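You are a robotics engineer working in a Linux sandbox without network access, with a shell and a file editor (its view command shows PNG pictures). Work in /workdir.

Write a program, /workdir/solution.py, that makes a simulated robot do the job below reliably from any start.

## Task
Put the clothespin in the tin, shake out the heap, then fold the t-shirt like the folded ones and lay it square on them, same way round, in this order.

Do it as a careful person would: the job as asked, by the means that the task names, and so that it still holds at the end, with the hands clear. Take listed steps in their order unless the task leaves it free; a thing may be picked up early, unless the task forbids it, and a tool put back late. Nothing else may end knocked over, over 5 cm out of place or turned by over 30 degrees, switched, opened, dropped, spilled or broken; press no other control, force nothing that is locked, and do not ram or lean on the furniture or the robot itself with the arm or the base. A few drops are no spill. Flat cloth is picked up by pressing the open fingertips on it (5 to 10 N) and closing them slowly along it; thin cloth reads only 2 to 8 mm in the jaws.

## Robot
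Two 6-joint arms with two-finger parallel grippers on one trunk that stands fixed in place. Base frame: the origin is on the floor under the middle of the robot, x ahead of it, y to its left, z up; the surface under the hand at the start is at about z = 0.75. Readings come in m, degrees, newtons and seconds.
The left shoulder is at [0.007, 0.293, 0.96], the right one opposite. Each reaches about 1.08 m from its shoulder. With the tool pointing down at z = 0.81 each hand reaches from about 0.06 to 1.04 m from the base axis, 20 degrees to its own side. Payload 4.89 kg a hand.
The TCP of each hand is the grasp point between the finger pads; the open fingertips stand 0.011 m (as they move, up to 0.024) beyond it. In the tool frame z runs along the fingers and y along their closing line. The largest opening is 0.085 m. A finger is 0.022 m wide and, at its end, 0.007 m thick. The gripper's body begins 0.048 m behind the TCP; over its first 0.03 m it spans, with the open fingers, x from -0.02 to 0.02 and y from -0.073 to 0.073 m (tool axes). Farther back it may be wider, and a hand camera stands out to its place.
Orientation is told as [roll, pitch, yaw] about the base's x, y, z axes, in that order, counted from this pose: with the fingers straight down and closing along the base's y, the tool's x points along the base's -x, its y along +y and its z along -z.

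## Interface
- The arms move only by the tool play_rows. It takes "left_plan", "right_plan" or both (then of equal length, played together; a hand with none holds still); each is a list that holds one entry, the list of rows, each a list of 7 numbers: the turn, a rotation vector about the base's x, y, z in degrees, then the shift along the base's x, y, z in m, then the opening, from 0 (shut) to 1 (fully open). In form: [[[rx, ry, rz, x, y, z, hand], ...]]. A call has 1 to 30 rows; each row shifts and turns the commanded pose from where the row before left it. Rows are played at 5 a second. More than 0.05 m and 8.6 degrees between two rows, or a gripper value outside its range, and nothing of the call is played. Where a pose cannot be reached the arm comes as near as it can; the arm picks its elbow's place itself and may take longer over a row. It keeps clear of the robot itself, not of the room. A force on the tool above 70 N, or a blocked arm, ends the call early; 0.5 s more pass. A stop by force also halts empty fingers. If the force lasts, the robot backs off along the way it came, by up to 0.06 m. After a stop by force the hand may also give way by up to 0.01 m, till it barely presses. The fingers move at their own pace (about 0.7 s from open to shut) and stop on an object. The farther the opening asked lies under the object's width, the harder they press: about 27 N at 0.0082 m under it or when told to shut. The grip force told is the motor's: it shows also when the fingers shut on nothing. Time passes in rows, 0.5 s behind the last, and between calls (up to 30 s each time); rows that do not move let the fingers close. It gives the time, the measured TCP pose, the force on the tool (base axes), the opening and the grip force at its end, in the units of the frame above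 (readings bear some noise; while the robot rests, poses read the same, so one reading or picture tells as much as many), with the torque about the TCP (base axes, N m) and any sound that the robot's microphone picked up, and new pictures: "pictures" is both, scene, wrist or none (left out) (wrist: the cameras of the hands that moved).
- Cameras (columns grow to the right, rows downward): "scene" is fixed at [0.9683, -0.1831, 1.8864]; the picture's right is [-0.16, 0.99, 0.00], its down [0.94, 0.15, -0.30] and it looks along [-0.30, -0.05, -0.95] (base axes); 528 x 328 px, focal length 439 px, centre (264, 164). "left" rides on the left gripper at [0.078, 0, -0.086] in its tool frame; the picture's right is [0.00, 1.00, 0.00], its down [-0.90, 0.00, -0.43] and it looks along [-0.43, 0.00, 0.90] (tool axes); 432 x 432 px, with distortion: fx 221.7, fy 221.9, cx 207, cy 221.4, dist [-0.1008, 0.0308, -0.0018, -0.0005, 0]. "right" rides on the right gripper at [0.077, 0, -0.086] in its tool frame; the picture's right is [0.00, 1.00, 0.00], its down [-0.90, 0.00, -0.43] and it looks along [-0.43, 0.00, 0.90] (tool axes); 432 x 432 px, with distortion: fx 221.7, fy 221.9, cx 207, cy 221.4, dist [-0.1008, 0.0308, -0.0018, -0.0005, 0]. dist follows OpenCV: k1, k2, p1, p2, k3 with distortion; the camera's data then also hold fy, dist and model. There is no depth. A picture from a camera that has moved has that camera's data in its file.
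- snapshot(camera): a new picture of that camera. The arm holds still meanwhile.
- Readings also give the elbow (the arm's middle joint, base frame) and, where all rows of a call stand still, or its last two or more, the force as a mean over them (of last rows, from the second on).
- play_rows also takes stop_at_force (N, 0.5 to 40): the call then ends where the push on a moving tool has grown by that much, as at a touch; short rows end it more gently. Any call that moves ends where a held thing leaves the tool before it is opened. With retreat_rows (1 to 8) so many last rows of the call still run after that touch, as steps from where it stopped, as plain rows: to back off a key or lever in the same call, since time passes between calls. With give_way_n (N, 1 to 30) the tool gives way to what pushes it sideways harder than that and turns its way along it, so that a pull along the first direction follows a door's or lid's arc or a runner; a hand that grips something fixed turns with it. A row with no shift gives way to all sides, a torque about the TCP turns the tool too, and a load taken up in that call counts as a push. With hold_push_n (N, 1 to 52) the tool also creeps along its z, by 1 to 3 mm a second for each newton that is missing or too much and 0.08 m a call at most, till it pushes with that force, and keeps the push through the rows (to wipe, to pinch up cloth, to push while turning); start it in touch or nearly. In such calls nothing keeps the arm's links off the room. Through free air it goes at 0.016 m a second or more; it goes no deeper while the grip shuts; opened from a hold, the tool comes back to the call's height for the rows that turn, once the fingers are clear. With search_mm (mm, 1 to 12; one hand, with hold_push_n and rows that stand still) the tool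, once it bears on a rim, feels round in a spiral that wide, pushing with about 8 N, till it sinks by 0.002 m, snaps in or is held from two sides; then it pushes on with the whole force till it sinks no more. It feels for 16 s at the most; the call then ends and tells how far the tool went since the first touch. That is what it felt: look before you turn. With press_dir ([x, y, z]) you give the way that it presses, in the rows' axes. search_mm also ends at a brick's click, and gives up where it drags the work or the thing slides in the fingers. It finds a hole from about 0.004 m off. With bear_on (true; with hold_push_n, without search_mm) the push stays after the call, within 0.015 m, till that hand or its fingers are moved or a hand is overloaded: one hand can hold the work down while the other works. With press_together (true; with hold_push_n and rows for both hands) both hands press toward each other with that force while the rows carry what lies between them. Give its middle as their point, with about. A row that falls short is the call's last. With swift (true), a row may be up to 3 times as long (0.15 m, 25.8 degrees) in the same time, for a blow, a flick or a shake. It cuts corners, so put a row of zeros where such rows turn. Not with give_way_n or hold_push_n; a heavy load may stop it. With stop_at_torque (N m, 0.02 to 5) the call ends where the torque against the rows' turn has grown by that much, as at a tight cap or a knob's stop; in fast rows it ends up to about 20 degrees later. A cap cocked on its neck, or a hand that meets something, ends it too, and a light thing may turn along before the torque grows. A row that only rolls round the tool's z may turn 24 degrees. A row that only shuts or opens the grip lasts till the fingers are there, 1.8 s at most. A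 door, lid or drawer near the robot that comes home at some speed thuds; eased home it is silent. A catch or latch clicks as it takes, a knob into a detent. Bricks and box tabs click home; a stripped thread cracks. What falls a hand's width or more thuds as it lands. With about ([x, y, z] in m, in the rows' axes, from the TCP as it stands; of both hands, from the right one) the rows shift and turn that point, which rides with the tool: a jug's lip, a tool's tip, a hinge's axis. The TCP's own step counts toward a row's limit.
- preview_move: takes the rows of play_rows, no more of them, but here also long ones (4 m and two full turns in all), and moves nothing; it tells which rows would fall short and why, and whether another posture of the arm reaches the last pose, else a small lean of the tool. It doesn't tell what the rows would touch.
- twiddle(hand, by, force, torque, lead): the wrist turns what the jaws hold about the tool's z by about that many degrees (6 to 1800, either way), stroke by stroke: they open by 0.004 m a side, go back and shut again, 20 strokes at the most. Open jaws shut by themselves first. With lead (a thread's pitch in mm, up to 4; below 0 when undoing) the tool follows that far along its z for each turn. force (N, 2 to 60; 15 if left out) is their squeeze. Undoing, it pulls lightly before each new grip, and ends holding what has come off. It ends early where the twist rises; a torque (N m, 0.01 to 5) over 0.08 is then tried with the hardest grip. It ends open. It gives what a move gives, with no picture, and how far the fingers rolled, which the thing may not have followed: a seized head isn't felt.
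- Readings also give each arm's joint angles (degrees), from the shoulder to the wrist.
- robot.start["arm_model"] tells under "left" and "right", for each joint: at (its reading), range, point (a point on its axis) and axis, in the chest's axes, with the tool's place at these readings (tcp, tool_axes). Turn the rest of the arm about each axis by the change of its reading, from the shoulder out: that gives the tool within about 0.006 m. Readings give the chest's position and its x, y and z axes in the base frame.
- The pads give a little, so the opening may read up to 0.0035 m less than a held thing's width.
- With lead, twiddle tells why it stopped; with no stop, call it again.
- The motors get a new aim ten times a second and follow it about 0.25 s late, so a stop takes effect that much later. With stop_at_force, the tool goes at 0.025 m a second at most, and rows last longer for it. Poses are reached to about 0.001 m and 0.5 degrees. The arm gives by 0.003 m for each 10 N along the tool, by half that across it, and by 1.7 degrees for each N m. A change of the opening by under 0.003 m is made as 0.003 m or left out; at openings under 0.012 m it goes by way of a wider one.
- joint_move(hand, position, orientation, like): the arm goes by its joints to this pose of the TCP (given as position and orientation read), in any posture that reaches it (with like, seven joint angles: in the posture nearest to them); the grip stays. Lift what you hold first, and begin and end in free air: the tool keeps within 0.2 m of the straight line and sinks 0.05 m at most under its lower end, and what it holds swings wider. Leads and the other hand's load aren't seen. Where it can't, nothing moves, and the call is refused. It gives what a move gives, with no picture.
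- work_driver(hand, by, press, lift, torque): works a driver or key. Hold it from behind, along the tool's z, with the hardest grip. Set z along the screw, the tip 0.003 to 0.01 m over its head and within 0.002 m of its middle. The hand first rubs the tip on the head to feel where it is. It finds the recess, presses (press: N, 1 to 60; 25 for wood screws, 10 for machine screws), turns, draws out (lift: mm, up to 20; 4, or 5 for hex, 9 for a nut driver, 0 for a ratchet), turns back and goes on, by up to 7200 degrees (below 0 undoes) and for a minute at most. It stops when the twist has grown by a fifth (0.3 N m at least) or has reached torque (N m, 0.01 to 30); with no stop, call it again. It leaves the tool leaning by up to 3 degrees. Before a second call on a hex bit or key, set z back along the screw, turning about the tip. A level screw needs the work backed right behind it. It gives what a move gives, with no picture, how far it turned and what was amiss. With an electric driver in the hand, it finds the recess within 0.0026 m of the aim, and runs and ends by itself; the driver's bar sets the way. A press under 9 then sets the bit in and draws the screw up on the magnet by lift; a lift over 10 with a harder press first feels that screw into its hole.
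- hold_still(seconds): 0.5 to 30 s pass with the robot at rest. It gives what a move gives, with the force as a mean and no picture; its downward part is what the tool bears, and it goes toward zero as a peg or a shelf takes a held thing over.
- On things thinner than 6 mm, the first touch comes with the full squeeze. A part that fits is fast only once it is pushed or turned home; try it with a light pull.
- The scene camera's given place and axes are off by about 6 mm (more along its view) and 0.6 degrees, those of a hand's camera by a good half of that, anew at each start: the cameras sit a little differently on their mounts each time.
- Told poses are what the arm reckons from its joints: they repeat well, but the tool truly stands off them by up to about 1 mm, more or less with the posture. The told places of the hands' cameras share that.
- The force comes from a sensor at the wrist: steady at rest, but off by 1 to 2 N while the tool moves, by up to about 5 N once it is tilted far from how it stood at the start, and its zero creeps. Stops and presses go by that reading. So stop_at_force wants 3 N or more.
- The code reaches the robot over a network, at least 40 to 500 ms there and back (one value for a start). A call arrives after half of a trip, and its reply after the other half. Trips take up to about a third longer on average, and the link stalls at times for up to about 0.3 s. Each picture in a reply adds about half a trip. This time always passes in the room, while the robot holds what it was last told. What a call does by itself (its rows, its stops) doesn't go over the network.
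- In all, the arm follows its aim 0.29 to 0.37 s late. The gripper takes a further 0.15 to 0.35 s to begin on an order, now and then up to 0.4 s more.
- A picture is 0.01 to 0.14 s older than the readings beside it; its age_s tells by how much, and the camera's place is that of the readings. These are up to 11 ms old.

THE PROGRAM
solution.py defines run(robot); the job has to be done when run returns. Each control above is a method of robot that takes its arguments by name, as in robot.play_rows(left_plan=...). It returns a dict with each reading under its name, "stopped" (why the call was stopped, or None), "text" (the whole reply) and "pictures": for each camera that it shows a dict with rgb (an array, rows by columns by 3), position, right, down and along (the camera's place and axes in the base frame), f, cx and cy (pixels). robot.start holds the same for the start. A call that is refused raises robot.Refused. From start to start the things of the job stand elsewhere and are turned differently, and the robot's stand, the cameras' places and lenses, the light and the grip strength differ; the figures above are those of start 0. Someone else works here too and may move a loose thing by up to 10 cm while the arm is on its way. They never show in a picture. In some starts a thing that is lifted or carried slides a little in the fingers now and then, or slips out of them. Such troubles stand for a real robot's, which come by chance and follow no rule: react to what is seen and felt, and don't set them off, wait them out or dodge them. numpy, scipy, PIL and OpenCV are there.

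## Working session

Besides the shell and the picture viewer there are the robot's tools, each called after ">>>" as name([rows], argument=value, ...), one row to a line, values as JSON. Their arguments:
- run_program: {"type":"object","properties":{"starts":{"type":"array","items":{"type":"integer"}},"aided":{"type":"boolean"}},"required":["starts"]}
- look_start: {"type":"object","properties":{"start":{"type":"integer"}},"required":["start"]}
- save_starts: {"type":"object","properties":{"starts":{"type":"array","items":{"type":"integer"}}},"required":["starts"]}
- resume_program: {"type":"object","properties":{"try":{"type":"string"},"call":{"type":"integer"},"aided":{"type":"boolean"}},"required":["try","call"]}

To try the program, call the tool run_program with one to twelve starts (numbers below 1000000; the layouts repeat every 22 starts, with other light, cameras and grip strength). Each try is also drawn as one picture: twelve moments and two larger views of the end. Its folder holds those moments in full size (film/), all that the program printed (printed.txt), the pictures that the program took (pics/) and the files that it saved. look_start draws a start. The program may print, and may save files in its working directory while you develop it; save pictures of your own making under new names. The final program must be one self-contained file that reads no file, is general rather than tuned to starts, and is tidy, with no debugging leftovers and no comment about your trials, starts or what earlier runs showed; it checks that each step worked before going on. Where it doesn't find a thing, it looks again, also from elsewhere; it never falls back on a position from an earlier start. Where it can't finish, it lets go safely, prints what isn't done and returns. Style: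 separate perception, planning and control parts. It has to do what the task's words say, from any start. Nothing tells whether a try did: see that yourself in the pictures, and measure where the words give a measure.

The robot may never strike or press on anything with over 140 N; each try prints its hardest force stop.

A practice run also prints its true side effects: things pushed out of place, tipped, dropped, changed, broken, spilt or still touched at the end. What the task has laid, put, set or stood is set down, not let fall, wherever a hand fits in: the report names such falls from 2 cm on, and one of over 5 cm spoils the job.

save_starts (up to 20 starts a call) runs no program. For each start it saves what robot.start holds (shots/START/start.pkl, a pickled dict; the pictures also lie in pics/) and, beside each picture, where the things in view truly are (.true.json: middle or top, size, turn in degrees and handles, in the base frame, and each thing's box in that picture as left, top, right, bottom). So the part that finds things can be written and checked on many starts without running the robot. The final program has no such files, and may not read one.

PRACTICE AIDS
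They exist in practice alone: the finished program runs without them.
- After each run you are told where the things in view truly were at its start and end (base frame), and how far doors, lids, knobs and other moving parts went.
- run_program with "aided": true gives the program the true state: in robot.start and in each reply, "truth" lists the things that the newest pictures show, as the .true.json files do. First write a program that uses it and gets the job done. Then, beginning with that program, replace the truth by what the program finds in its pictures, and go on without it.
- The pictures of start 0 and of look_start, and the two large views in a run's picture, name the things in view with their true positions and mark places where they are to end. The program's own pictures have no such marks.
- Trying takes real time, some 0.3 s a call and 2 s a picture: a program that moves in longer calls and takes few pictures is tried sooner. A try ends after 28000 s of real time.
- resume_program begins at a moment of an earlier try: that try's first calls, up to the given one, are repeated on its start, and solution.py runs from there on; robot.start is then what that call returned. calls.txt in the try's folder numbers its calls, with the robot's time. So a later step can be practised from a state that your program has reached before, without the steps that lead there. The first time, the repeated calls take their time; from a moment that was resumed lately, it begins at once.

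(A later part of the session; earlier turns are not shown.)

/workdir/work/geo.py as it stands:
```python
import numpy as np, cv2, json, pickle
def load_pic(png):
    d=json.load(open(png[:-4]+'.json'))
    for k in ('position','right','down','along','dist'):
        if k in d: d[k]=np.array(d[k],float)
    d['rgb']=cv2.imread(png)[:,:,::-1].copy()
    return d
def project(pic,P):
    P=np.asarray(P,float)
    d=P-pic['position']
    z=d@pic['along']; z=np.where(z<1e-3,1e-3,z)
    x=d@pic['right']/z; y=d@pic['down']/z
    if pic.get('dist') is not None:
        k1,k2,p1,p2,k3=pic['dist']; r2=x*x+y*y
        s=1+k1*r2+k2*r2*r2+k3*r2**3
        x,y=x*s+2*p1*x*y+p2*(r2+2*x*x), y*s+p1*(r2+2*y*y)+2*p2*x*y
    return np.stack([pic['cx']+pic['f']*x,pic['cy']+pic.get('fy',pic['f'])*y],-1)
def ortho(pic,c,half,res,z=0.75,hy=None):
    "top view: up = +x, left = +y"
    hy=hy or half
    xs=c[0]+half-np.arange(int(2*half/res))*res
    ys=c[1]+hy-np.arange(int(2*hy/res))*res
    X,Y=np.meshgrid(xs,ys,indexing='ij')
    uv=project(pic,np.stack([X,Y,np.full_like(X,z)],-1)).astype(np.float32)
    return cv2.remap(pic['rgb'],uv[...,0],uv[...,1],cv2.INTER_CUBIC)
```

```bash
cd /workdir; for s in 113 118 121; do echo == $s; grep -v '^      T' runs/014_start$s/log.txt | grep -v 'travel<look\|snapshot\|put_peg' | cut -c1-250 | tail -62; done
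```

```text
== 113
#60 95.6 w14 n5 release<hang_and_lay<shake_out L [0.624, 0.231, 0.872] [0, 0, 0] F[0.1, 0.3, -0.3] o0.0409 R [0.624, -0.247, 0.873] [0, 0, 0] F[-0.7, 0.6, -0.1] o0.0400 
  * body Box(centre=array([ 0.487, -0.004]), angle=np.float64(353.71204205174115), length=np.float64(0.2945594032589699), width=np.float64(0.31705011071390843)) area 0.099063 False
#63 preview w1.6 every row is in reach
#64 102.6 w4 n9 travel<pinch<hang_and_lay L [0.37, 0.15, 0.851] [0, 0, 84] F[-0.1, 1.3, 0.2] o0.0456 R [0.345, -0.123, 0.851] [0, 0, 84] F[-0.5, -0.1, 0.2] o0.0465 
#67 105.0 w7 n4 pinch<hang_and_lay<shake_out L [0.371, 0.149, 0.773] [-1, 0, 84] F[0.0, 0.3, 5.4] o0.0465 R [0.346, -0.123, 0.773] [0, 0, 84] F[-1.0, 0.6, 6.7] o0.0468 
#68 107.3 w21 n3 pinch<hang_and_lay<shake_out L [0.394, 0.147, 0.776] [-1, 0, 84] F[-0.8, 0.1, 5.6] o0.0036 R [0.369, -0.125, 0.777] [0, 0, 84] F[-0.6, -0.7, 5.6] o0.0036 
#69 111.3 w37 n16 carry<hang_and_lay<shake_out L [0.537, 0.094, 1.233] [0, 0, 90] F[-0.7, 0.7, 0.0] o0.0036 R [0.538, -0.159, 1.234] [0, 0, 90] F[-0.5, 0.1, -0.1] o0.0036 
#70 113.6 w15 n3 pull_taut<hang_and_lay<shake_out L [0.537, 0.12, 1.234] [0, 0, 90] F[-0.2, -3.1, -0.9] o0.0036 R [0.538, -0.183, 1.234] [0, 0, 90] F[-0.4, 3.1, -0.2] o0.0036 STOP stopped in row 1 (right hand): the force on the tool changed by as muc
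      > stopped in row 1 (right hand): the force on the tool changed by as much as was asked; the commanded pose now lies on the row's line, as far along as the tool got
#71 114.6 w6 n1 carry<pull_taut<hang_and_lay L [0.538, 0.11, 1.233] [0, 0, 90] F[-0.7, -0.1, -1.0] o0.0036 R [0.538, -0.174, 1.234] [0, 0, 90] F[-0.5, 0.3, 0.1] o0.0036 
#72 117.0 w18 n8 carry<shake<hang_and_lay L [0.536, 0.11, 1.234] [0, 0, 90] F[-0.2, 0.1, -0.2] o0.0036 R [0.538, -0.174, 1.235] [0, 0, 90] F[-0.8, 0.4, 0.1] o0.0036 
#73 121.7 w32 n19 carry<hang_and_lay<shake_out L [0.258, 0.11, 0.786] [-25, 0, 90] F[-0.1, -0.1, 0.5] o0.0036 R [0.262, -0.172, 0.786] [-14, 7, 89] F[0.0, 0.5, -0.2] o0.0036 
#74 123.5 w12 n5 release<hang_and_lay<shake_out L [0.228, 0.11, 0.864] [-25, 0, 90] F[0.0, 0.8, 0.3] o0.0403 R [0.232, -0.172, 0.864] [-14, 6, 89] F[-0.2, -0.2, -0.4] o0.0403 
  * body Box(centre=array([ 0.455, -0.038]), angle=np.float64(359.1449572621049), length=np.float64(0.41420012636903525), width=np.float64(0.32114392605708975)) area 0.136818 False
#77 preview w0.6 every row is in reach
#78 131.6 w3 n9 travel<pinch<move_cloth L [0.272, 0.116, 0.851] [0, 0, -1] F[-0.5, 0.3, -0.4] o0.0428 R [0.596, 0.151, 0.852] [0, 0, -1] F[-0.5, -0.4, 0.4] o0.0451 
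#81 133.9 w5 n4 pinch<move_cloth<fold L [0.272, 0.117, 0.774] [0, 0, -1] F[-0.3, 1.1, 5.1] o0.0431 R [0.597, 0.15, 0.775] [0, 0, -1] F[-1.8, -0.1, 6.3] o0.0456 
#82 136.4 w17 n3 pinch<move_cloth<fold L [0.272, 0.095, 0.776] [0, 0, -1] F[0.1, -0.1, 5.3] o0.0039 R [0.597, 0.128, 0.777] [0, 0, -1] F[-0.7, 1.9, 6.7] o0.0036 
#83 140.3 w30 n11 carry<move_cloth<fold L [0.271, 0.005, 0.786] [30, 0, -1] F[-1.4, 0.3, -0.2] o0.0036 R [0.595, -0.038, 0.786] [30, 0, 0] F[0.5, 0.1, 1.7] o0.0036 
#84 142.1 w11 n5 release<move_cloth<fold L [0.271, -0.024, 0.866] [30, 0, -1] F[-1.1, 1.1, 0.0] o0.0297 R [0.594, -0.069, 0.866] [30, 0, -1] F[0.1, 0.6, 0.7] o0.0297 
#87 preview w0.8 every row is in reach
#88 152.1 w6 n17 travel<pinch<move_cloth L [0.524, -0.226, 0.852] [0, 0, 179] F[-0.4, 0.1, -0.9] o0.0445 R [0.27, -0.181, 0.852] [0, 0, 179] F[-0.4, 0.1, 0.2] o0.0428 
#91 154.7 w8 n4 pinch<move_cloth<fold L [0.523, -0.228, 0.775] [0, 0, 179] F[-1.1, 0.7, 9.2] o0.0451 R [0.27, -0.18, 0.774] [0, 0, 179] F[-1.4, -0.2, 6.1] o0.0431 
#92 156.2 w11 n3 pinch<move_cloth<fold L [0.523, -0.207, 0.778] [0, 0, 179] F[-1.1, -1.4, 5.5] o0.0025 R [0.271, -0.16, 0.776] [0, 0, 179] F[-1.0, -2.4, 7.1] o0.0031 
#93 159.3 w24 n11 carry<move_cloth<fold L [0.525, -0.04, 0.786] [30, 0, 179] F[0.3, 0.2, -0.9] o0.0025 R [0.271, -0.077, 0.786] [30, 0, 179] F[-1.0, 0.1, -0.6] o0.0031 
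#94 161.2 w11 n5 release<move_cloth<fold L [0.526, -0.01, 0.865] [30, 0, 179] F[0.6, -0.2, -1.1] o0.0305 R [0.271, -0.048, 0.866] [30, 0, 179] F[-0.6, -0.2, -1.2] o0.0300 
  * strip Box(centre=array([ 0.449, -0.042]), angle=np.float64(358.83142319998296), length=np.float64(0.4256360796502948), width=np.float64(0.1741674573677744))
#97 preview w1.5 left hand would fall short: row 10 (row 10: the arm would meet the robot's body; short by 0.014 m and 1.0 degrees; no clear posture reaches the last pose from here; it does with the tool turned by [0.0, 15.0, 0.0] degrees about the b
#98 preview w0.7 left hand would fall short: row 10 (row 10: the arm would meet the robot's body; short by 0.014 m and 1.0 degrees; no clear posture reaches the last pose from here; it does with the tool turned by [0.0, 15.0, 0.0] degrees about the b
#99 preview w0.7 left hand would fall short: row 10 (row 10: the arm would meet the robot's body; short by 0.016 m and 1.0 degrees; no clear posture reaches the last pose from here; it does with the tool turned by [0.0, 15.0, 0.0] degrees about the b
#100 preview w0.8 left hand would fall short: row 10 (row 10: the arm would meet the robot's body; short by 0.016 m and 1.0 degrees; no clear posture reaches the last pose from here; it does with the tool turned by [0.0, 15.0, 0.0] degrees about the 
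#101 preview w0.6 left hand would fall short: row 10 (row 10: the arm would meet the robot's body; short by 0.016 m and 1.0 degrees; no clear posture reaches the last pose from here; it does with the tool turned by [0.0, 15.0, 0.0] degrees about the 
#102 preview w0.7 left hand would fall short: row 10 (row 10: the arm would meet the robot's body; short by 0.016 m and 1.0 degrees; no clear posture reaches the last pose from here; it does with the tool turned by [0.0, 15.0, 0.0] degrees about the 
#103 preview w0.7 left hand would fall short: row 10 (row 10: the arm would meet the robot's body; short by 0.014 m and 1.0 degrees; no clear posture reaches the last pose from here; it does with the tool turned by [0.0, 15.0, 0.0] degrees about the 
#104 preview w0.6 left hand would fall short: row 10 (row 10: the arm would meet the robot's body; short by 0.014 m and 1.0 degrees; no clear posture reaches the last pose from here; it does with the tool turned by [4.0, 14.0, 2.0] degrees about the 
#105 preview w0.6 left hand would fall short: row 10 (row 10: the arm would meet the robot's body; short by 0.014 m and 1.0 degrees; no clear posture reaches the last pose from here; it does with the tool turned by [0.0, 15.0, 0.0] degrees about the 
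#106 preview w0.6 left hand would fall short: row 10 (row 10: the arm would meet the robot's body; short by 0.016 m and 1.0 degrees; no clear posture reaches the last pose from here; it does with the tool turned by [0.0, 15.0, 0.0] degrees about the 
#107 preview w0.5 left hand would fall short: row 10 (row 10: the arm would meet the robot's body; short by 0.014 m and 1.0 degrees; no clear posture reaches the last pose from here; it does with the tool turned by [4.0, 14.0, 2.0] degrees about the 
#108 preview w0.5 left hand would fall short: row 10 (row 10: the arm would meet the robot's body; short by 0.014 m and 1.0 degrees; no clear posture reaches the last pose from here; it does with the tool turned by [4.0, 14.0, 2.0] degrees about the 
#109 preview w0.9 left hand would fall short: row 10 (row 10: the arm would meet the robot's body; short by 0.014 m and 1.0 degrees; no clear posture reaches the last pose from here; it does with the tool turned by [0.0, 15.0, 0.0] degrees about the 
#110 preview w0.8 left hand would fall short: row 10 (row 10: the arm would meet the robot's body; short by 0.014 m and 1.0 degrees; no clear posture reaches the last pose from here; it does with the tool turned by [0.0, 15.0, 0.0] degrees about the 
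#111 preview w0.7 left hand would fall short: row 10 (row 10: the arm would meet the robot's body; short by 0.016 m and 1.0 degrees; no clear posture reaches the last pose from here; it does with the tool turned by [0.0, 15.0, 0.0] degrees about the 
#112 preview w0.5 left hand would fall short: row 10 (row 10: the arm would meet the robot's body; short by 0.016 m and 1.0 degrees; no clear posture reaches the last pose from here; it does with the tool turned by [0.0, 15.0, 0.0] degrees about the 
#113 preview w0.5 left hand would fall short: row 10 (row 10: the arm would meet the robot's body; short by 0.016 m and 1.0 degrees; no clear posture reaches the last pose from here; it does with the tool turned by [0.0, 15.0, 0.0] degrees about the 
#114 preview w0.6 left hand would fall short: row 10 (row 10: the arm would meet the robot's body; short by 0.014 m and 1.0 degrees; no clear posture reaches the last pose from here; it does with the tool turned by [4.0, 14.0, 2.0] degrees about the 
#115 preview w0.5 left hand would fall short: row 10 (row 10: the arm would meet the robot's body; short by 0.014 m and 1.0 degrees; no clear posture reaches the last pose from here; it does with the tool turned by [4.0, 14.0, 2.0] degrees about the 
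#116 preview w0.5 left hand would fall short: row 10 (row 10: the arm would meet the robot's body; short by 0.015 m and 1.0 degrees; no clear posture reaches the last pose from here; it does with the tool turned by [4.0, 14.0, 2.0] degrees about the 
Traceback (most recent call last):
  File "/workdir/work/harness.py", line 38, in launch
    try: fn(p)
         ~~^^^
  File "/workdir/work/sol.py", line 1058, in run
    job.stack(job.fold())
              ~~~~~~~~^^
  File "/workdir/work/sol.py", line 1038, in fold
    self.move_cloth(plan_cross_fold(points, strip, self.pile.length + 0.005), gap=0.035)
    ~~~~~~~~~~~~~~~^^^^^^^^^^^^^^^^^^^^^^^^^^^^^^^^^^^^^^^^^^^^^^^^^^^^^^^^^^^^^^^^^^^^^
  File "/workdir/work/sol.py", line 1019, in move_cloth
    raise Trouble("the hands do not reach the cloth")
sol.Trouble: the hands do not reach the cloth

END Fri Dec 25 17:04:04 2026 wall 624
== 118
Fri Dec 25 16:53:39 2026
      > stopped in row 1 (right hand): the force on the tool changed by as much as was asked; the commanded pose now lies on the row's line, as far along as the tool got
#31 preview w1.2 every row is in reach
#32 50.8 w5 n9 travel<pinch<hang_and_lay L [0.612, 0.292, 0.852] [0, 0, -87] F[-0.5, 0.1, -0.4] o0.0518 R [0.417, 0.179, 0.852] [0, 0, -60] F[-0.2, -0.2, 0.7] o0.0515 
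#35 53.3 w8 n4 pinch<hang_and_lay<shake_out L [0.612, 0.292, 0.774] [0, 0, -87] F[-0.3, -0.7, 3.1] o0.0526 R [0.418, 0.181, 0.775] [0, 0, -60] F[0.1, -0.6, 6.3] o0.0526 
#36 54.9 w14 n3 pinch<hang_and_lay<shake_out L [0.586, 0.291, 0.777] [0, 0, -87] F[1.0, 0.4, 3.7] o0.0025 R [0.44, 0.194, 0.779] [0, 0, -60] F[-1.6, -1.0, 5.4] o0.0025 
#37 59.9 w49 n20 carry<hang_and_lay<shake_out L [0.512, -0.022, 1.204] [0, 0, 0] F[-0.8, -0.1, -0.7] o0.0029 R [0.512, -0.237, 1.204] [0, 0, 0] F[-0.1, 0.7, 0.0] o0.0025 
#38 65.7 w41 n4 pull_taut<hang_and_lay<shake_out L [0.512, 0.091, 1.203] [0, 0, 0] F[-0.5, -3.6, -0.5] o0.0029 R [0.511, -0.35, 1.203] [0, 0, 0] F[-0.5, 3.6, 0.3] o0.0025 STOP stopped in row 4 (left hand): the force on the tool changed by as much as 
      > stopped in row 4 (left hand): the force on the tool changed by as much as was asked; the commanded pose now lies on the row's line, as far along as the tool got
#39 66.8 w8 n1 carry<pull_taut<hang_and_lay L [0.513, 0.082, 1.204] [0, 0, 0] F[-0.6, -1.2, -0.4] o0.0029 R [0.512, -0.34, 1.204] [0, 0, 0] F[0.3, 1.3, -0.1] o0.0025 
#40 69.3 w19 n8 carry<shake<hang_and_lay L [0.513, 0.082, 1.204] [0, 0, 0] F[-0.8, -1.4, -0.8] o0.0029 R [0.512, -0.34, 1.204] [0, 0, 0] F[0.3, 1.5, 0.0] o0.0025 
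#41 73.2 w36 n15 carry<hang_and_lay<shake_out L [0.732, 0.08, 0.793] [0, 0, 0] F[-0.7, -0.9, -0.1] o0.0029 R [0.733, -0.34, 0.794] [0, 0, 0] F[0.0, 1.2, 0.1] o0.0025 
#42 75.1 w16 n5 release<hang_and_lay<shake_out L [0.764, 0.081, 0.871] [0, 0, 0] F[-0.8, 0.3, -0.5] o0.0396 R [0.763, -0.34, 0.872] [0, 0, 0] F[0.2, -0.6, 0.1] o0.0403 
  * body Box(centre=array([ 0.636, -0.162]), angle=np.float64(0.0001718926553402507), length=np.float64(0.271499873994881), width=np.float64(0.3150028316359549)) area 0.09117 False
#45 preview w2.0 every row is in reach
#46 83.2 w4 n9 travel<pinch<hang_and_lay L [0.51, -0.029, 0.852] [0, 0, 92] F[-0.1, -0.1, -0.1] o0.0461 R [0.523, -0.3, 0.853] [0, 0, 92] F[-0.3, 0.0, 0.6] o0.0457 
#49 85.8 w6 n4 pinch<hang_and_lay<shake_out L [0.511, -0.028, 0.772] [0, 0, 92] F[-1.4, 0.2, 3.7] o0.0461 R [0.524, -0.3, 0.773] [0, 0, 92] F[-0.5, -0.4, 7.2] o0.0464 
#50 87.9 w17 n3 pinch<hang_and_lay<shake_out L [0.534, -0.028, 0.775] [0, 0, 92] F[-2.3, 0.2, 4.5] o0.0032 R [0.546, -0.299, 0.776] [0, 0, 92] F[-0.4, -0.7, 6.0] o0.0036 
#51 92.3 w37 n16 carry<hang_and_lay<shake_out L [0.729, -0.009, 1.233] [-10, 7, 90] F[-0.9, -0.2, -0.6] o0.0032 R [0.734, -0.263, 1.232] [0, 0, 90] F[0.3, -0.3, 0.2] o0.0032 
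#52 94.7 w18 n3 pull_taut<hang_and_lay<shake_out L [0.729, 0.019, 1.233] [-10, 7, 89] F[-0.7, -3.2, 0.1] o0.0032 R [0.734, -0.292, 1.232] [0, 0, 90] F[0.1, 2.7, -0.2] o0.0032 STOP stopped in row 1 (left hand): the force on the tool changed by as much
      > stopped in row 1 (left hand): the force on the tool changed by as much as was asked; the commanded pose now lies on the row's line, as far along as the tool got
#53 95.8 w8 n1 carry<pull_taut<hang_and_lay L [0.729, 0.01, 1.232] [-10, 7, 89] F[-1.0, -0.6, -0.5] o0.0032 R [0.733, -0.283, 1.232] [0, 0, 90] F[0.1, 0.3, 0.3] o0.0032 
#54 98.4 w19 n8 carry<shake<hang_and_lay L [0.729, 0.01, 1.233] [-10, 7, 89] F[-1.0, -0.5, 0.0] o0.0032 R [0.733, -0.283, 1.233] [0, 0, 90] F[0.2, 0.4, 0.1] o0.0032 
#55 103.1 w35 n19 carry<hang_and_lay<shake_out L [0.453, 0.008, 0.786] [-25, 0, 90] F[-0.1, -1.1, 0.0] o0.0032 R [0.453, -0.282, 0.786] [-25, 0, 90] F[0.7, -0.1, 1.5] o0.0032 
#56 105.2 w10 n6 release<hang_and_lay<shake_out L [0.423, 0.008, 0.864] [-25, 0, 90] F[-0.5, -1.1, -0.1] o0.0403 R [0.424, -0.282, 0.864] [-25, 0, 90] F[0.3, -0.7, 0.5] o0.0403 
  * body Box(centre=array([ 0.652, -0.135]), angle=np.float64(360.84878855827594), length=np.float64(0.41757641534840073), width=np.float64(0.32114069365959474)) area 0.140409 False
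#59 preview w0.8 every row is in reach
#60 112.7 w3 n9 travel<pinch<move_cloth L [0.464, 0.011, 0.852] [0, 0, 1] F[-0.8, -0.8, 0.0] o0.0428 R [0.784, 0.056, 0.853] [0, 0, 1] F[0.1, -0.3, 0.7] o0.0454 
#63 115.3 w6 n4 pinch<move_cloth<fold L [0.464, 0.012, 0.773] [0, 0, 1] F[-1.6, -0.2, 5.5] o0.0428 R [0.785, 0.054, 0.774] [0, 0, 1] F[-0.1, -0.6, 6.9] o0.0457 
#64 117.5 w16 n3 pinch<move_cloth<fold L [0.465, -0.01, 0.776] [0, 0, 1] F[-0.6, 0.7, 4.3] o0.0040 R [0.785, 0.032, 0.776] [0, 0, 1] F[0.8, -1.0, 4.7] o0.0040 
#65 120.7 w23 n11 carry<move_cloth<fold L [0.466, -0.095, 0.785] [30, 0, 1] F[0.0, -1.1, 0.3] o0.0040 R [0.787, -0.129, 0.786] [30, 0, 1] F[-0.9, 0.5, 0.4] o0.0036 
#66 122.8 w13 n5 release<move_cloth<fold L [0.466, -0.125, 0.865] [30, 0, 1] F[0.2, -1.6, -0.3] o0.0299 R [0.787, -0.158, 0.865] [30, 0, 1] F[-0.8, 0.5, -0.6] o0.0295 
#69 preview w0.9 every row is in reach
#70 133.2 w7 n17 travel<pinch<move_cloth L [0.466, -0.288, 0.852] [0, 0, -179] F[-0.9, 0.2, -0.1] o0.0432 R [0.768, -0.325, 0.852] [0, 0, 1] F[0.9, -0.2, 0.4] o0.0443 
#73 135.8 w6 n4 pinch<move_cloth<fold L [0.466, -0.289, 0.773] [0, 0, -179] F[-1.0, 0.0, 2.6] o0.0436 R [0.769, -0.323, 0.774] [0, 0, 1] F[-0.8, -0.9, 5.4] o0.0446 
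#74 137.3 w10 n3 pinch<move_cloth<fold L [0.465, -0.268, 0.775] [0, 0, -179] F[-1.0, -2.1, 4.2] o0.0025 R [0.769, -0.301, 0.776] [0, 0, 1] F[0.3, -1.8, 5.2] o0.0029 
#75 140.4 w20 n11 carry<move_cloth<fold L [0.464, -0.18, 0.786] [30, 0, -179] F[-1.5, 0.8, 0.4] o0.0025 R [0.766, -0.137, 0.787] [-30, 0, 1] F[0.9, -1.1, 1.9] o0.0029 
#76 142.3 w12 n5 release<move_cloth<fold L [0.464, -0.15, 0.865] [30, 0, -179] F[-1.3, 0.6, 0.5] o0.0302 R [0.765, -0.108, 0.866] [-30, 0, 1] F[1.1, -1.4, 1.3] o0.0295 
  * strip Box(centre=array([ 0.649, -0.139]), angle=np.float64(360.93155510853734), length=np.float64(0.42624853052660294), width=np.float64(0.17714727087915186))
#79 preview w0.8 every row is in reach
#80 150.7 w4 n9 travel<pinch<move_cloth L [0.858, -0.066, 0.856] [2, -11, -90] F[-1.4, 0.1, 0.2] o0.0443 R [0.844, -0.203, 0.854] [0, 0, 91] F[0.1, 0.2, 0.0] o0.0439 
#83 153.3 w5 n4 pinch<move_cloth<fold L [0.859, -0.065, 0.776] [0, -10, -89] F[-0.6, -0.2, 1.8] o0.0443 R [0.844, -0.203, 0.776] [0, 0, 91] F[0.1, -0.2, 4.6] o0.0443 
#84 154.8 w11 n3 pinch<move_cloth<fold L [0.838, -0.065, 0.777] [0, -10, -89] F[0.3, 0.3, 3.2] o0.0014 R [0.823, -0.203, 0.778] [0, 0, 91] F[1.6, -0.1, 3.6] o0.0004 
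#85 156.8 w15 n2 pinch<move_cloth<fold R [0.844, -0.203, 0.794] [0, 0, 91] F[0.0, -0.3, 0.1] o0.0436 
#86 158.3 w10 n3 pinch<move_cloth<fold R [0.841, -0.202, 0.776] [0, 0, 91] F[0.3, -0.4, 5.2] o0.0439 
#87 159.8 w11 n3 pinch<move_cloth<fold R [0.82, -0.203, 0.778] [0, 0, 90] F[2.0, -0.5, 5.1] o0.0022 
#88 164.7 w32 n20 carry<move_cloth<fold L [0.418, -0.076, 0.792] [30, 0, -89] F[-0.9, -0.5, 0.3] o0.0014 R [0.436, -0.209, 0.792] [-30, 0, 91] F[0.7, -0.4, 1.3] o0.0022 
#89 167.6 w13 n5 release<move_cloth<fold L [0.388, -0.076, 0.871] [30, 0, -89] F[-0.7, -0.8, -0.2] o0.0356 R [0.408, -0.209, 0.872] [-30, 0, 91] F[0.5, -0.8, 0.7] o0.0353 
  * packet Box(centre=array([ 0.53, -0.14]), angle=np.float64(543.1547610882968), length=np.float64(0.21648632355398606), width=np.float64(0.1835488597621877))
  * pile Box(centre=array([ 0.551, -0.516]), angle=np.float64(8.745655588869255), length=np.float64(0.21424835409808762), width=np.float64(0.17653572122716105))
#94 preview w0.8 every row is in reach
#95 178.9 w2 n9 travel<pinch<move_cloth L [0.52, 0.299, 1.06] [0, 0, 0] F[-1.2, 0.1, -0.2] o0.0853 R [0.625, -0.137, 0.851] [0, 0, 93] F[0.2, -0.2, 0.4] o0.0562 
#97 181.0 w5 n4 pinch<move_cloth<stack R [0.626, -0.135, 0.773] [0, 0, 93] F[-0.5, -0.4, 5.1] o0.0565 
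#98 183.2 w14 n3 pinch<move_cloth<stack R [0.598, -0.136, 0.778] [0, 0, 93] F[1.3, 0.2, 4.4] o0.0072 
#99 191.7 w48 n30 carry<move_cloth<stack R [0.652, -0.435, 1.062] [0, 0, -52] F[0.2, 0.3, -0.4] o0.0050 
#100 195.6 w29 n15 carry<move_cloth<stack R [0.463, -0.528, 0.833] [32, 0, -81] F[1.2, -0.5, 1.1] o0.0047 
#101 197.7 w11 n6 release<move_cloth<stack R [0.434, -0.532, 0.91] [32, 0, -81] F[0.6, -0.5, 0.9] o0.0446 
  * laid Box(centre=array([ 0.569, -0.519]), angle=np.float64(-1.81749957671944), length=np.float64(0.21712825999648525), width=np.float64(0.14729572356120268))
#104 202.1 w2 n2 travel<run<launch L [0.521, 0.4, 1.06] [0, 0, 0] F[-1.4, -0.4, 0.0] o0.0853 R [0.52, -0.4, 1.059] [0, 0, 0] F[0.6, -0.7, -0.1] o0.0853 
END Fri Dec 25 17:06:59 2026 wall 800
== 121
#38 63.0 w51 n4 pull_taut<hang_and_lay<shake_out L [0.706, 0.189, 1.203] [0, 0, 0] F[-0.3, -3.0, -0.2] o0.0023 R [0.708, -0.229, 1.202] [0, 0, 0] F[-0.6, 3.1, -0.4] o0.0029 STOP stopped in row 3 (right hand): the force on the tool changed by as much 
      > stopped in row 3 (right hand): the force on the tool changed by as much as was asked; the commanded pose now lies on the row's line, as far along as the tool got
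#39 64.0 w10 n1 carry<pull_taut<hang_and_lay L [0.706, 0.18, 1.204] [0, 0, 0] F[0.0, -0.6, -0.1] o0.0023 R [0.708, -0.219, 1.203] [0, 0, 0] F[-0.5, 1.4, -0.7] o0.0029 
#40 66.5 w22 n8 carry<shake<hang_and_lay L [0.706, 0.18, 1.204] [0, 0, 0] F[-0.1, -0.8, -0.1] o0.0023 R [0.708, -0.219, 1.204] [0, 0, 0] F[-0.4, 1.2, -0.8] o0.0029 
#41 70.5 w42 n15 carry<hang_and_lay<shake_out L [0.927, 0.18, 0.793] [0, 0, 0] F[-0.5, -1.1, 0.2] o0.0023 R [0.927, -0.219, 0.792] [0, 0, 0] F[-0.5, 0.5, -0.3] o0.0029 
#42 72.5 w17 n6 release<hang_and_lay<shake_out L [0.955, 0.181, 0.872] [-2, -6, 0] F[-0.2, 0.8, 0.0] o0.0404 R [0.956, -0.22, 0.871] [1, -4, 0] F[-0.3, -0.3, -0.4] o0.0400 
  * body Box(centre=array([ 0.822, -0.045]), angle=np.float64(3.9694800147129365), length=np.float64(0.27531940617862394), width=np.float64(0.31925544274568196)) area 0.093069 False
#45 preview w1.6 every row is in reach
#46 81.2 w4 n9 travel<pinch<hang_and_lay L [0.689, 0.082, 0.852] [0, 0, 96] F[0.4, 0.0, 0.4] o0.0464 R [0.718, -0.191, 0.852] [0, 0, 96] F[0.0, -0.1, 0.2] o0.0460 
#49 83.5 w6 n4 pinch<hang_and_lay<shake_out L [0.69, 0.08, 0.773] [-1, 0, 96] F[-1.0, 0.5, 3.5] o0.0464 R [0.72, -0.191, 0.774] [0, 0, 96] F[-0.4, -0.5, 5.6] o0.0460 
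#50 86.4 w27 n3 pinch<hang_and_lay<shake_out L [0.713, 0.082, 0.776] [0, 0, 96] F[-0.8, -0.3, 4.6] o0.0032 R [0.742, -0.189, 0.776] [0, 0, 96] F[-0.6, -0.4, 4.2] o0.0032 
#51 91.3 w45 n16 carry<hang_and_lay<shake_out L [0.896, 0.111, 1.231] [-26, 12, 92] F[-1.0, 1.7, -0.7] o0.0029 R [0.918, -0.147, 1.23] [-29, -6, 97] F[-0.3, -1.1, -0.1] o0.0032 
#52 93.6 w16 n3 pull_taut<hang_and_lay<shake_out L [0.894, 0.137, 1.232] [-26, 12, 92] F[-0.8, -1.3, -0.6] o0.0029 R [0.92, -0.171, 1.23] [-29, -6, 97] F[0.7, 0.8, -0.1] o0.0032 STOP stopped in row 1 (left hand): the force on the tool changed by as m
      > stopped in row 1 (left hand): the force on the tool changed by as much as was asked; the commanded pose now lies on the row's line, as far along as the tool got
#53 94.6 w6 n1 carry<pull_taut<hang_and_lay L [0.895, 0.127, 1.231] [-26, 12, 92] F[-1.2, 0.9, -0.9] o0.0029 R [0.919, -0.163, 1.23] [-29, -6, 97] F[0.4, -1.4, 0.2] o0.0032 
#54 97.2 w18 n8 carry<shake<hang_and_lay L [0.895, 0.127, 1.231] [-26, 12, 92] F[-0.9, 0.8, -1.1] o0.0029 R [0.919, -0.162, 1.23] [-29, -6, 97] F[-0.1, -1.8, -0.5] o0.0032 
#55 103.8 w51 n24 carry<hang_and_lay<shake_out L [0.627, 0.1, 0.785] [-25, 0, 95] F[-0.7, 1.3, 0.0] o0.0029 R [0.651, -0.182, 0.786] [-25, 0, 95] F[0.4, -1.6, 0.6] o0.0032 
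#56 105.7 w10 n5 release<hang_and_lay<shake_out L [0.598, 0.098, 0.863] [-25, 0, 95] F[-0.7, 1.2, -0.6] o0.0396 R [0.621, -0.185, 0.864] [-25, 0, 95] F[0.5, -1.4, -0.2] o0.0400 
  * body Box(centre=array([ 0.831, -0.022]), angle=np.float64(5.042962588414348), length=np.float64(0.42413152977868673), width=np.float64(0.322897630507064)) area 0.142956 False
#59 preview w0.7 every row is in reach
#60 113.8 w3 n9 travel<pinch<move_cloth L [0.938, 0.18, 0.854] [0, -10, 5] F[0.0, 0.5, 0.2] o0.0452 R [0.636, 0.114, 0.852] [0, 0, 5] F[-0.5, -0.3, 0.0] o0.0428 
#63 116.1 w7 n4 pinch<move_cloth<fold L [0.937, 0.18, 0.776] [0, -10, 5] F[-0.9, 1.0, 6.9] o0.0452 R [0.636, 0.112, 0.774] [0, 0, 5] F[-1.1, -0.1, 5.0] o0.0428 
#64 117.5 w12 n3 pinch<move_cloth<fold L [0.939, 0.159, 0.779] [0, -10, 5] F[0.0, 1.8, 4.5] o0.0023 R [0.638, 0.092, 0.776] [0, 0, 5] F[-0.7, 1.0, 4.9] o0.0029 
#65 120.6 w26 n11 carry<move_cloth<fold L [0.947, -0.001, 0.788] [4, -24, 4] F[-1.2, 1.4, 0.9] o0.0023 R [0.645, 0.001, 0.787] [30, 0, 5] F[-0.8, -1.6, -1.0] o0.0029 
#66 122.6 w10 n5 release<move_cloth<fold L [0.948, -0.029, 0.866] [1, -27, 5] F[-1.2, 1.4, -0.5] o0.0304 R [0.648, -0.028, 0.866] [30, 0, 5] F[-1.1, -1.3, -1.1] o0.0300 
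#69 preview w0.7 every row is in reach
#70 129.7 w3 n9 travel<pinch<move_cloth L [0.661, -0.186, 0.853] [0, 0, -175] F[-0.8, 0.2, 0.4] o0.0428 R [0.928, -0.221, 0.851] [0, 0, 5] F[-0.3, -0.4, -0.1] o0.0449 
#73 131.9 w5 n4 pinch<move_cloth<fold L [0.661, -0.185, 0.774] [0, 0, -175] F[-0.6, 0.8, 5.1] o0.0432 R [0.93, -0.222, 0.774] [0, 0, 5] F[-0.2, -0.1, 4.5] o0.0449 
#74 133.4 w13 n3 pinch<move_cloth<fold L [0.66, -0.164, 0.776] [0, 0, -175] F[0.1, -1.9, 5.1] o0.0029 R [0.927, -0.2, 0.776] [0, 0, 5] F[-0.2, -2.0, 4.4] o0.0023 
#75 136.8 w31 n12 carry<move_cloth<fold L [0.652, -0.081, 0.786] [30, 0, -175] F[-1.0, 0.3, -0.4] o0.0029 R [0.904, -0.005, 0.789] [-18, -15, 7] F[0.2, -1.1, 1.4] o0.0023 
#76 138.4 w11 n6 release<move_cloth<fold L [0.649, -0.051, 0.821] [30, 0, -175] F[-1.2, 0.5, -0.7] o0.0296 R [0.902, 0.006, 0.796] [-17, -16, 8] F[0.2, -1.3, 0.8] o0.0304 
      > right hand out of reach, approached as far as the arm can: row 4 (row 4: the arm would meet the other arm; short by 0.031 m and 2.0 degrees)
      > left hand out of reach, approached as far as the arm can: row 1 (row 1: the arm would meet the other arm; short by 0.042 m and 0.0 degrees)
      > left hand out of reach, approached as far as the arm can: row 1 (row 1: the arm would meet the other arm; short by 0.014 m and 0.0 degrees)
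Traceback (most recent call last):
  File "/workdir/work/harness.py", line 38, in launch
    try: fn(p)
         ~~^^^
  File "/workdir/work/sol.py", line 1058, in run
    job.stack(job.fold())
              ~~~~~~~~^^
  File "/workdir/work/sol.py", line 1031, in fold
    points, _ = self.see_shirt(level=0.008)
                ~~~~~~~~~~~~~~^^^^^^^^^^^^^
  File "/workdir/work/sol.py", line 928, in see_shirt
    points, view = self.locate("the t-shirt", lambda *where: find_shirt(*where, level), height,
                   ~~~~~~~~~~~^^^^^^^^^^^^^^^^^^^^^^^^^^^^^^^^^^^^^^^^^^^^^^^^^^^^^^^^^^^^^^^^^
  File "/workdir/work/sol.py", line 916, in locate
    view = self.look(spot, height + rise)
  File "/workdir/work/sol.py", line 924, in look
    self.views.append(self.arms.look(spot, height))
                      ~~~~~~~~~~~~~~^^^^^^^^^^^^^^
  File "/workdir/work/sol.py", line 819, in look
    self.travel({hand: goal, OTHER[hand]: rest_pose(OTHER[hand], target)})
    ~~~~~~~~~~~^^^^^^^^^^^^^^^^^^^^^^^^^^^^^^^^^^^^^^^^^^^^^^^^^^^^^^^^^^^
  File "/workdir/work/sol.py", line 800, in travel
    raise Trouble("the hands cannot get there")
sol.Trouble: the hands cannot get there

END Fri Dec 25 17:03:58 2026 wall 623
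```

View /workdir/runs/014_start118/film.png

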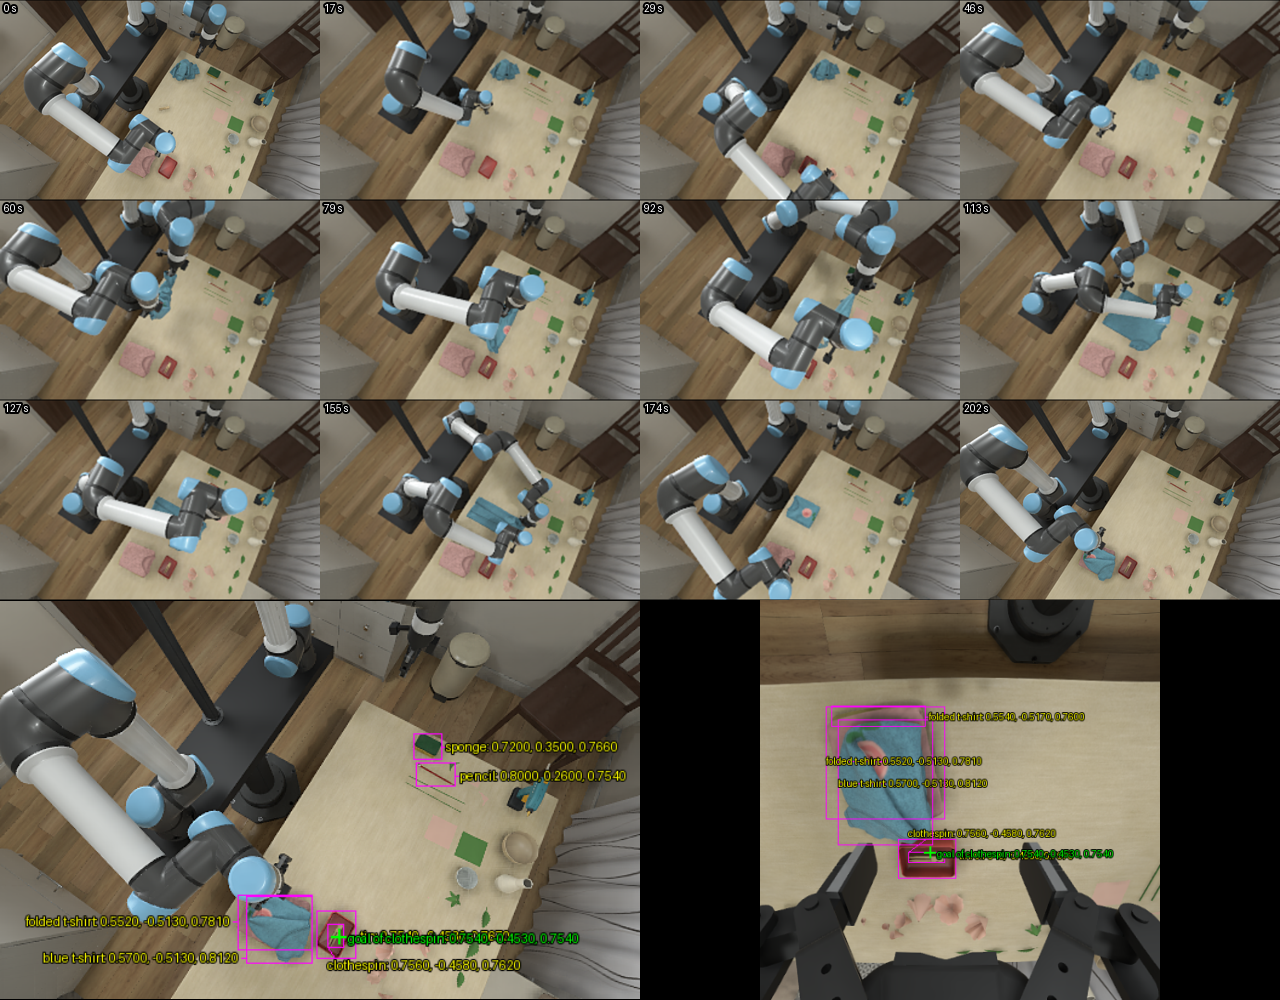

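```bash
cd /workdir; cat work/top.py; ls runs/014_start118/pics | grep png | tr '\n' ' '; grep -n 'snapshot' runs/014_start118/log.txt | cut -c1-100 | tail -22; grep '      T blue' runs/014_start118/log.txt | tail -8
```

```text
"top.py out cx cy half res png..."
import sys; sys.path.insert(0,'/workdir/work')
from geo import *; from montage import montage
def blue_centre(p):
    im=ortho(p,[0.65,0],0.5,0.005,0.755,0.9).astype(float)
    m=((im[...,2]>im[...,0]*1.25)&(im[...,1]>im[...,0]*1.2)&(im[...,2]<im[...,1]*1.18)&(im[...,2]>50)).astype(np.uint8)
    n,l,st,c=cv2.connectedComponentsWithStats(m)
    if n<2: return [0.65,0]
    k=1+np.argmax(st[1:,4]); x,y,w,h=st[k,:4]
    return [1.15-(y+h/2)*0.005,0.9-(x+w/2)*0.005]
if __name__=='__main__':
    cols=int(sys.argv[1]); half=float(sys.argv[2]); res=float(sys.argv[3])
    ims=[];lab=[]
    for f in sys.argv[4:]:
        p=load_pic(f); c=np.round(blue_centre(p),2)
        im=ortho(p,c,half,res,0.755)[:,:,::-1].copy()
        for k in np.arange(-1,1.5,0.1):
            r=int((c[0]+half-k)/res); q=int((c[1]+half-k)/res)
            if 0<r<len(im): cv2.line(im,(0,r),(8,r),(0,0,255)); cv2.putText(im,'%.1f'%k,(8,r+4),0,0.35,(0,0,255))
            if 0<q<len(im): cv2.line(im,(q,len(im)-8),(q,len(im)),(0,0,255)); cv2.putText(im,'%.1f'%k,(q-10,len(im)-10),0,0.35,(0,0,255))
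        ims.append(im); lab.append(f.split('/')[-3][4:]+' '+f.split('/')[-1][:-4])
    cv2.imwrite('/workdir/work/o.png',montage(ims,cols,1,lab))
000_left.png 000_right.png 000_scene.png 002_left.png 005_right.png 007_right.png 010_right.png 023_right.png 025_left.png 028_right.png 030_right.png 032_left.png 035_right.png 038_left.png 041_left.png 043_right.png 057_right.png 060_left.png 061_right.png 075_right.png 079_left.png 080_right.png 087_right.png 091_left.png 092_right.png 100_right.png 103_left.png 104_right.png 115_right.png 118_right.png 121_right.png 129_right.png 34:#24 snapshot {'camera': 'right'} view<look<look<locate
36:#26 snapshot {'camera': 'left'} view<look<look<locate
38:#28 snapshot {'camera': 'right'} view<look<look<survey
40:#30 snapshot {'camera': 'left'} view<look<look<locate
43:#33 snapshot {'camera': 'left'} view<pinch<hang_and_lay
44:#34 snapshot {'camera': 'right'} view<pinch<hang_and_lay
63:#44 snapshot {'camera': 'right'} view<look<look<locate
67:#47 snapshot {'camera': 'left'} view<pinch<hang_and_lay
68:#48 snapshot {'camera': 'right'} view<pinch<hang_and_lay
87:#58 snapshot {'camera': 'right'} view<look<look<locate
91:#61 snapshot {'camera': 'left'} view<pinch<move_cloth
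92:#62 snapshot {'camera': 'right'} view<pinch<move_cloth
102:#68 snapshot {'camera': 'right'} view<look<look<locate
105:#71 snapshot {'camera': 'left'} view<pinch<move_cloth
106:#72 snapshot {'camera': 'right'} view<pinch<move_cloth
116:#78 snapshot {'camera': 'right'} view<look<look<locate
120:#81 snapshot {'camera': 'left'} view<pinch<move_cloth
121:#82 snapshot {'camera': 'right'} view<pinch<move_cloth
137:#91 snapshot {'camera': 'right'} view<look<look<locate
140:#93 snapshot {'camera': 'right'} view<look<look<locate
144:#96 snapshot {'camera': 'right'} view<pinch<move_cloth
156:#103 snapshot {'camera': 'right'} view<look<look<locate
      T blue t-shirt [[0.441, -0.18, 0.761], [0.447, -0.106, 0.78], [0.761, -0.073, 0.765], [0.746, -0.149, 0.778]] neck [0.847, -0.126, 0.758] open 0.5 top 0.792 box [[0.83, -0.217, 0.751], [0.854, -0.056, 0.751], [0.447, -0.053, 0.762], [0.441, -0.233, 0.762]]
      T blue t-shirt [[0.441, -0.18, 0.761], [0.442, -0.106, 0.776], [0.559, -0.049, 0.772], [0.511, -0.176, 0.765]] neck [0.435, -0.135, 0.791] open 0.26 top 0.809 box [[0.633, -0.226, 0.768], [0.628, -0.049, 0.758], [0.43, -0.059, 0.771], [0.441, -0.234, 0.761]]
      T blue t-shirt [[0.441, -0.18, 0.76], [0.441, -0.104, 0.766], [0.56, -0.049, 0.771], [0.511, -0.176, 0.764]] neck [0.426, -0.128, 0.752] open 0.27 top 0.79 box [[0.634, -0.226, 0.766], [0.629, -0.049, 0.769], [0.42, -0.057, 0.782], [0.441, -0.235, 0.761]]
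      T blue t-shirt [[0.441, -0.18, 0.76], [0.441, -0.104, 0.766], [0.561, -0.049, 0.772], [0.511, -0.176, 0.765]] neck [0.426, -0.128, 0.752] open 0.27 top 0.794 box [[0.633, -0.223, 0.77], [0.627, -0.052, 0.767], [0.422, -0.059, 0.784], [0.441, -0.234, 0.762]]
      T blue t-shirt [[0.441, -0.18, 0.76], [0.44, -0.104, 0.766], [0.559, -0.049, 0.773], [0.511, -0.176, 0.765]] neck [0.425, -0.128, 0.752] open 0.25 top 0.796 box [[0.634, -0.211, 0.766], [0.626, -0.062, 0.768], [0.421, -0.059, 0.783], [0.441, -0.235, 0.761]]
      T blue t-shirt [[0.651, -0.425, 0.849], [0.603, -0.476, 0.826], [0.702, -0.49, 0.819], [0.649, -0.412, 0.926]] neck [0.675, -0.466, 0.856] open 0.13 top 1.058 box [[0.717, -0.383, 0.856], [0.586, -0.389, 1.025], [0.597, -0.486, 0.837], [0.695, -0.531, 0.896]]
      T blue t-shirt [[0.652, -0.476, 0.8], [0.621, -0.514, 0.796], [0.691, -0.559, 0.763], [0.58, -0.483, 0.822]] neck [0.655, -0.535, 0.793] open 0.22 top 0.849 box [[0.692, -0.573, 0.764], [0.647, -0.438, 0.82], [0.466, -0.443, 0.803], [0.469, -0.557, 0.814]]
      T blue t-shirt [[0.653, -0.476, 0.798], [0.622, -0.514, 0.794], [0.689, -0.561, 0.76], [0.582, -0.482, 0.821]] neck [0.655, -0.535, 0.793] open 0.22 top 0.849 box [[0.691, -0.575, 0.76], [0.649, -0.438, 0.816], [0.465, -0.443, 0.804], [0.471, -0.561, 0.81]]
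```

```bash
cd /workdir/runs/014_start118/pics; python3 /workdir/work/top.py 3 0.26 0.0012 $PWD/057_right.png $PWD/075_right.png $PWD/087_right.png $PWD/100_right.png $PWD/115_right.png $PWD/129_right.png; grep -A1 "^#9[78]\|^#99\|^#100" ../log.txt | cut -c1-300; ls ../film
```

```text
#97 181.0 w5 n4 pinch<move_cloth<stack R [0.626, -0.135, 0.773] [0, 0, 93] F[-0.5, -0.4, 5.1] o0.0565 
      T blue t-shirt [[0.441, -0.18, 0.76], [0.441, -0.104, 0.766], [0.561, -0.049, 0.772], [0.511, -0.176, 0.765]] neck [0.426, -0.128, 0.752] open 0.27 top 0.794 box [[0.633, -0.223, 0.77], [0.627, -0.052, 0.767], [0.422, -0.059, 0.784], [0.441, -0.234, 0.762]]
#98 183.2 w14 n3 pinch<move_cloth<stack R [0.598, -0.136, 0.778] [0, 0, 93] F[1.3, 0.2, 4.4] o0.0072 
      T blue t-shirt [[0.441, -0.18, 0.76], [0.44, -0.104, 0.766], [0.559, -0.049, 0.773], [0.511, -0.176, 0.765]] neck [0.425, -0.128, 0.752] open 0.25 top 0.796 box [[0.634, -0.211, 0.766], [0.626, -0.062, 0.768], [0.421, -0.059, 0.783], [0.441, -0.235, 0.761]]
#99 191.7 w48 n30 carry<move_cloth<stack R [0.652, -0.435, 1.062] [0, 0, -52] F[0.2, 0.3, -0.4] o0.0050 
      T blue t-shirt [[0.651, -0.425, 0.849], [0.603, -0.476, 0.826], [0.702, -0.49, 0.819], [0.649, -0.412, 0.926]] neck [0.675, -0.466, 0.856] open 0.13 top 1.058 box [[0.717, -0.383, 0.856], [0.586, -0.389, 1.025], [0.597, -0.486, 0.837], [0.695, -0.531, 0.896]]
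#100 195.6 w29 n15 carry<move_cloth<stack R [0.463, -0.528, 0.833] [32, 0, -81] F[1.2, -0.5, 1.1] o0.0047 
      T blue t-shirt [[0.652, -0.476, 0.8], [0.621, -0.514, 0.796], [0.691, -0.559, 0.763], [0.58, -0.483, 0.822]] neck [0.655, -0.535, 0.793] open 0.22 top 0.849 box [[0.692, -0.573, 0.764], [0.647, -0.438, 0.82], [0.466, -0.443, 0.803], [0.469, -0.557, 0.814]]
00_0s.png
01_17s.png
02_29s.png
03_46s.png
04_60s.png
05_79s.png
06_92s.png
07_113s.png
08_127s.png
09_155s.png
10_174s.png
11_202s.png
```

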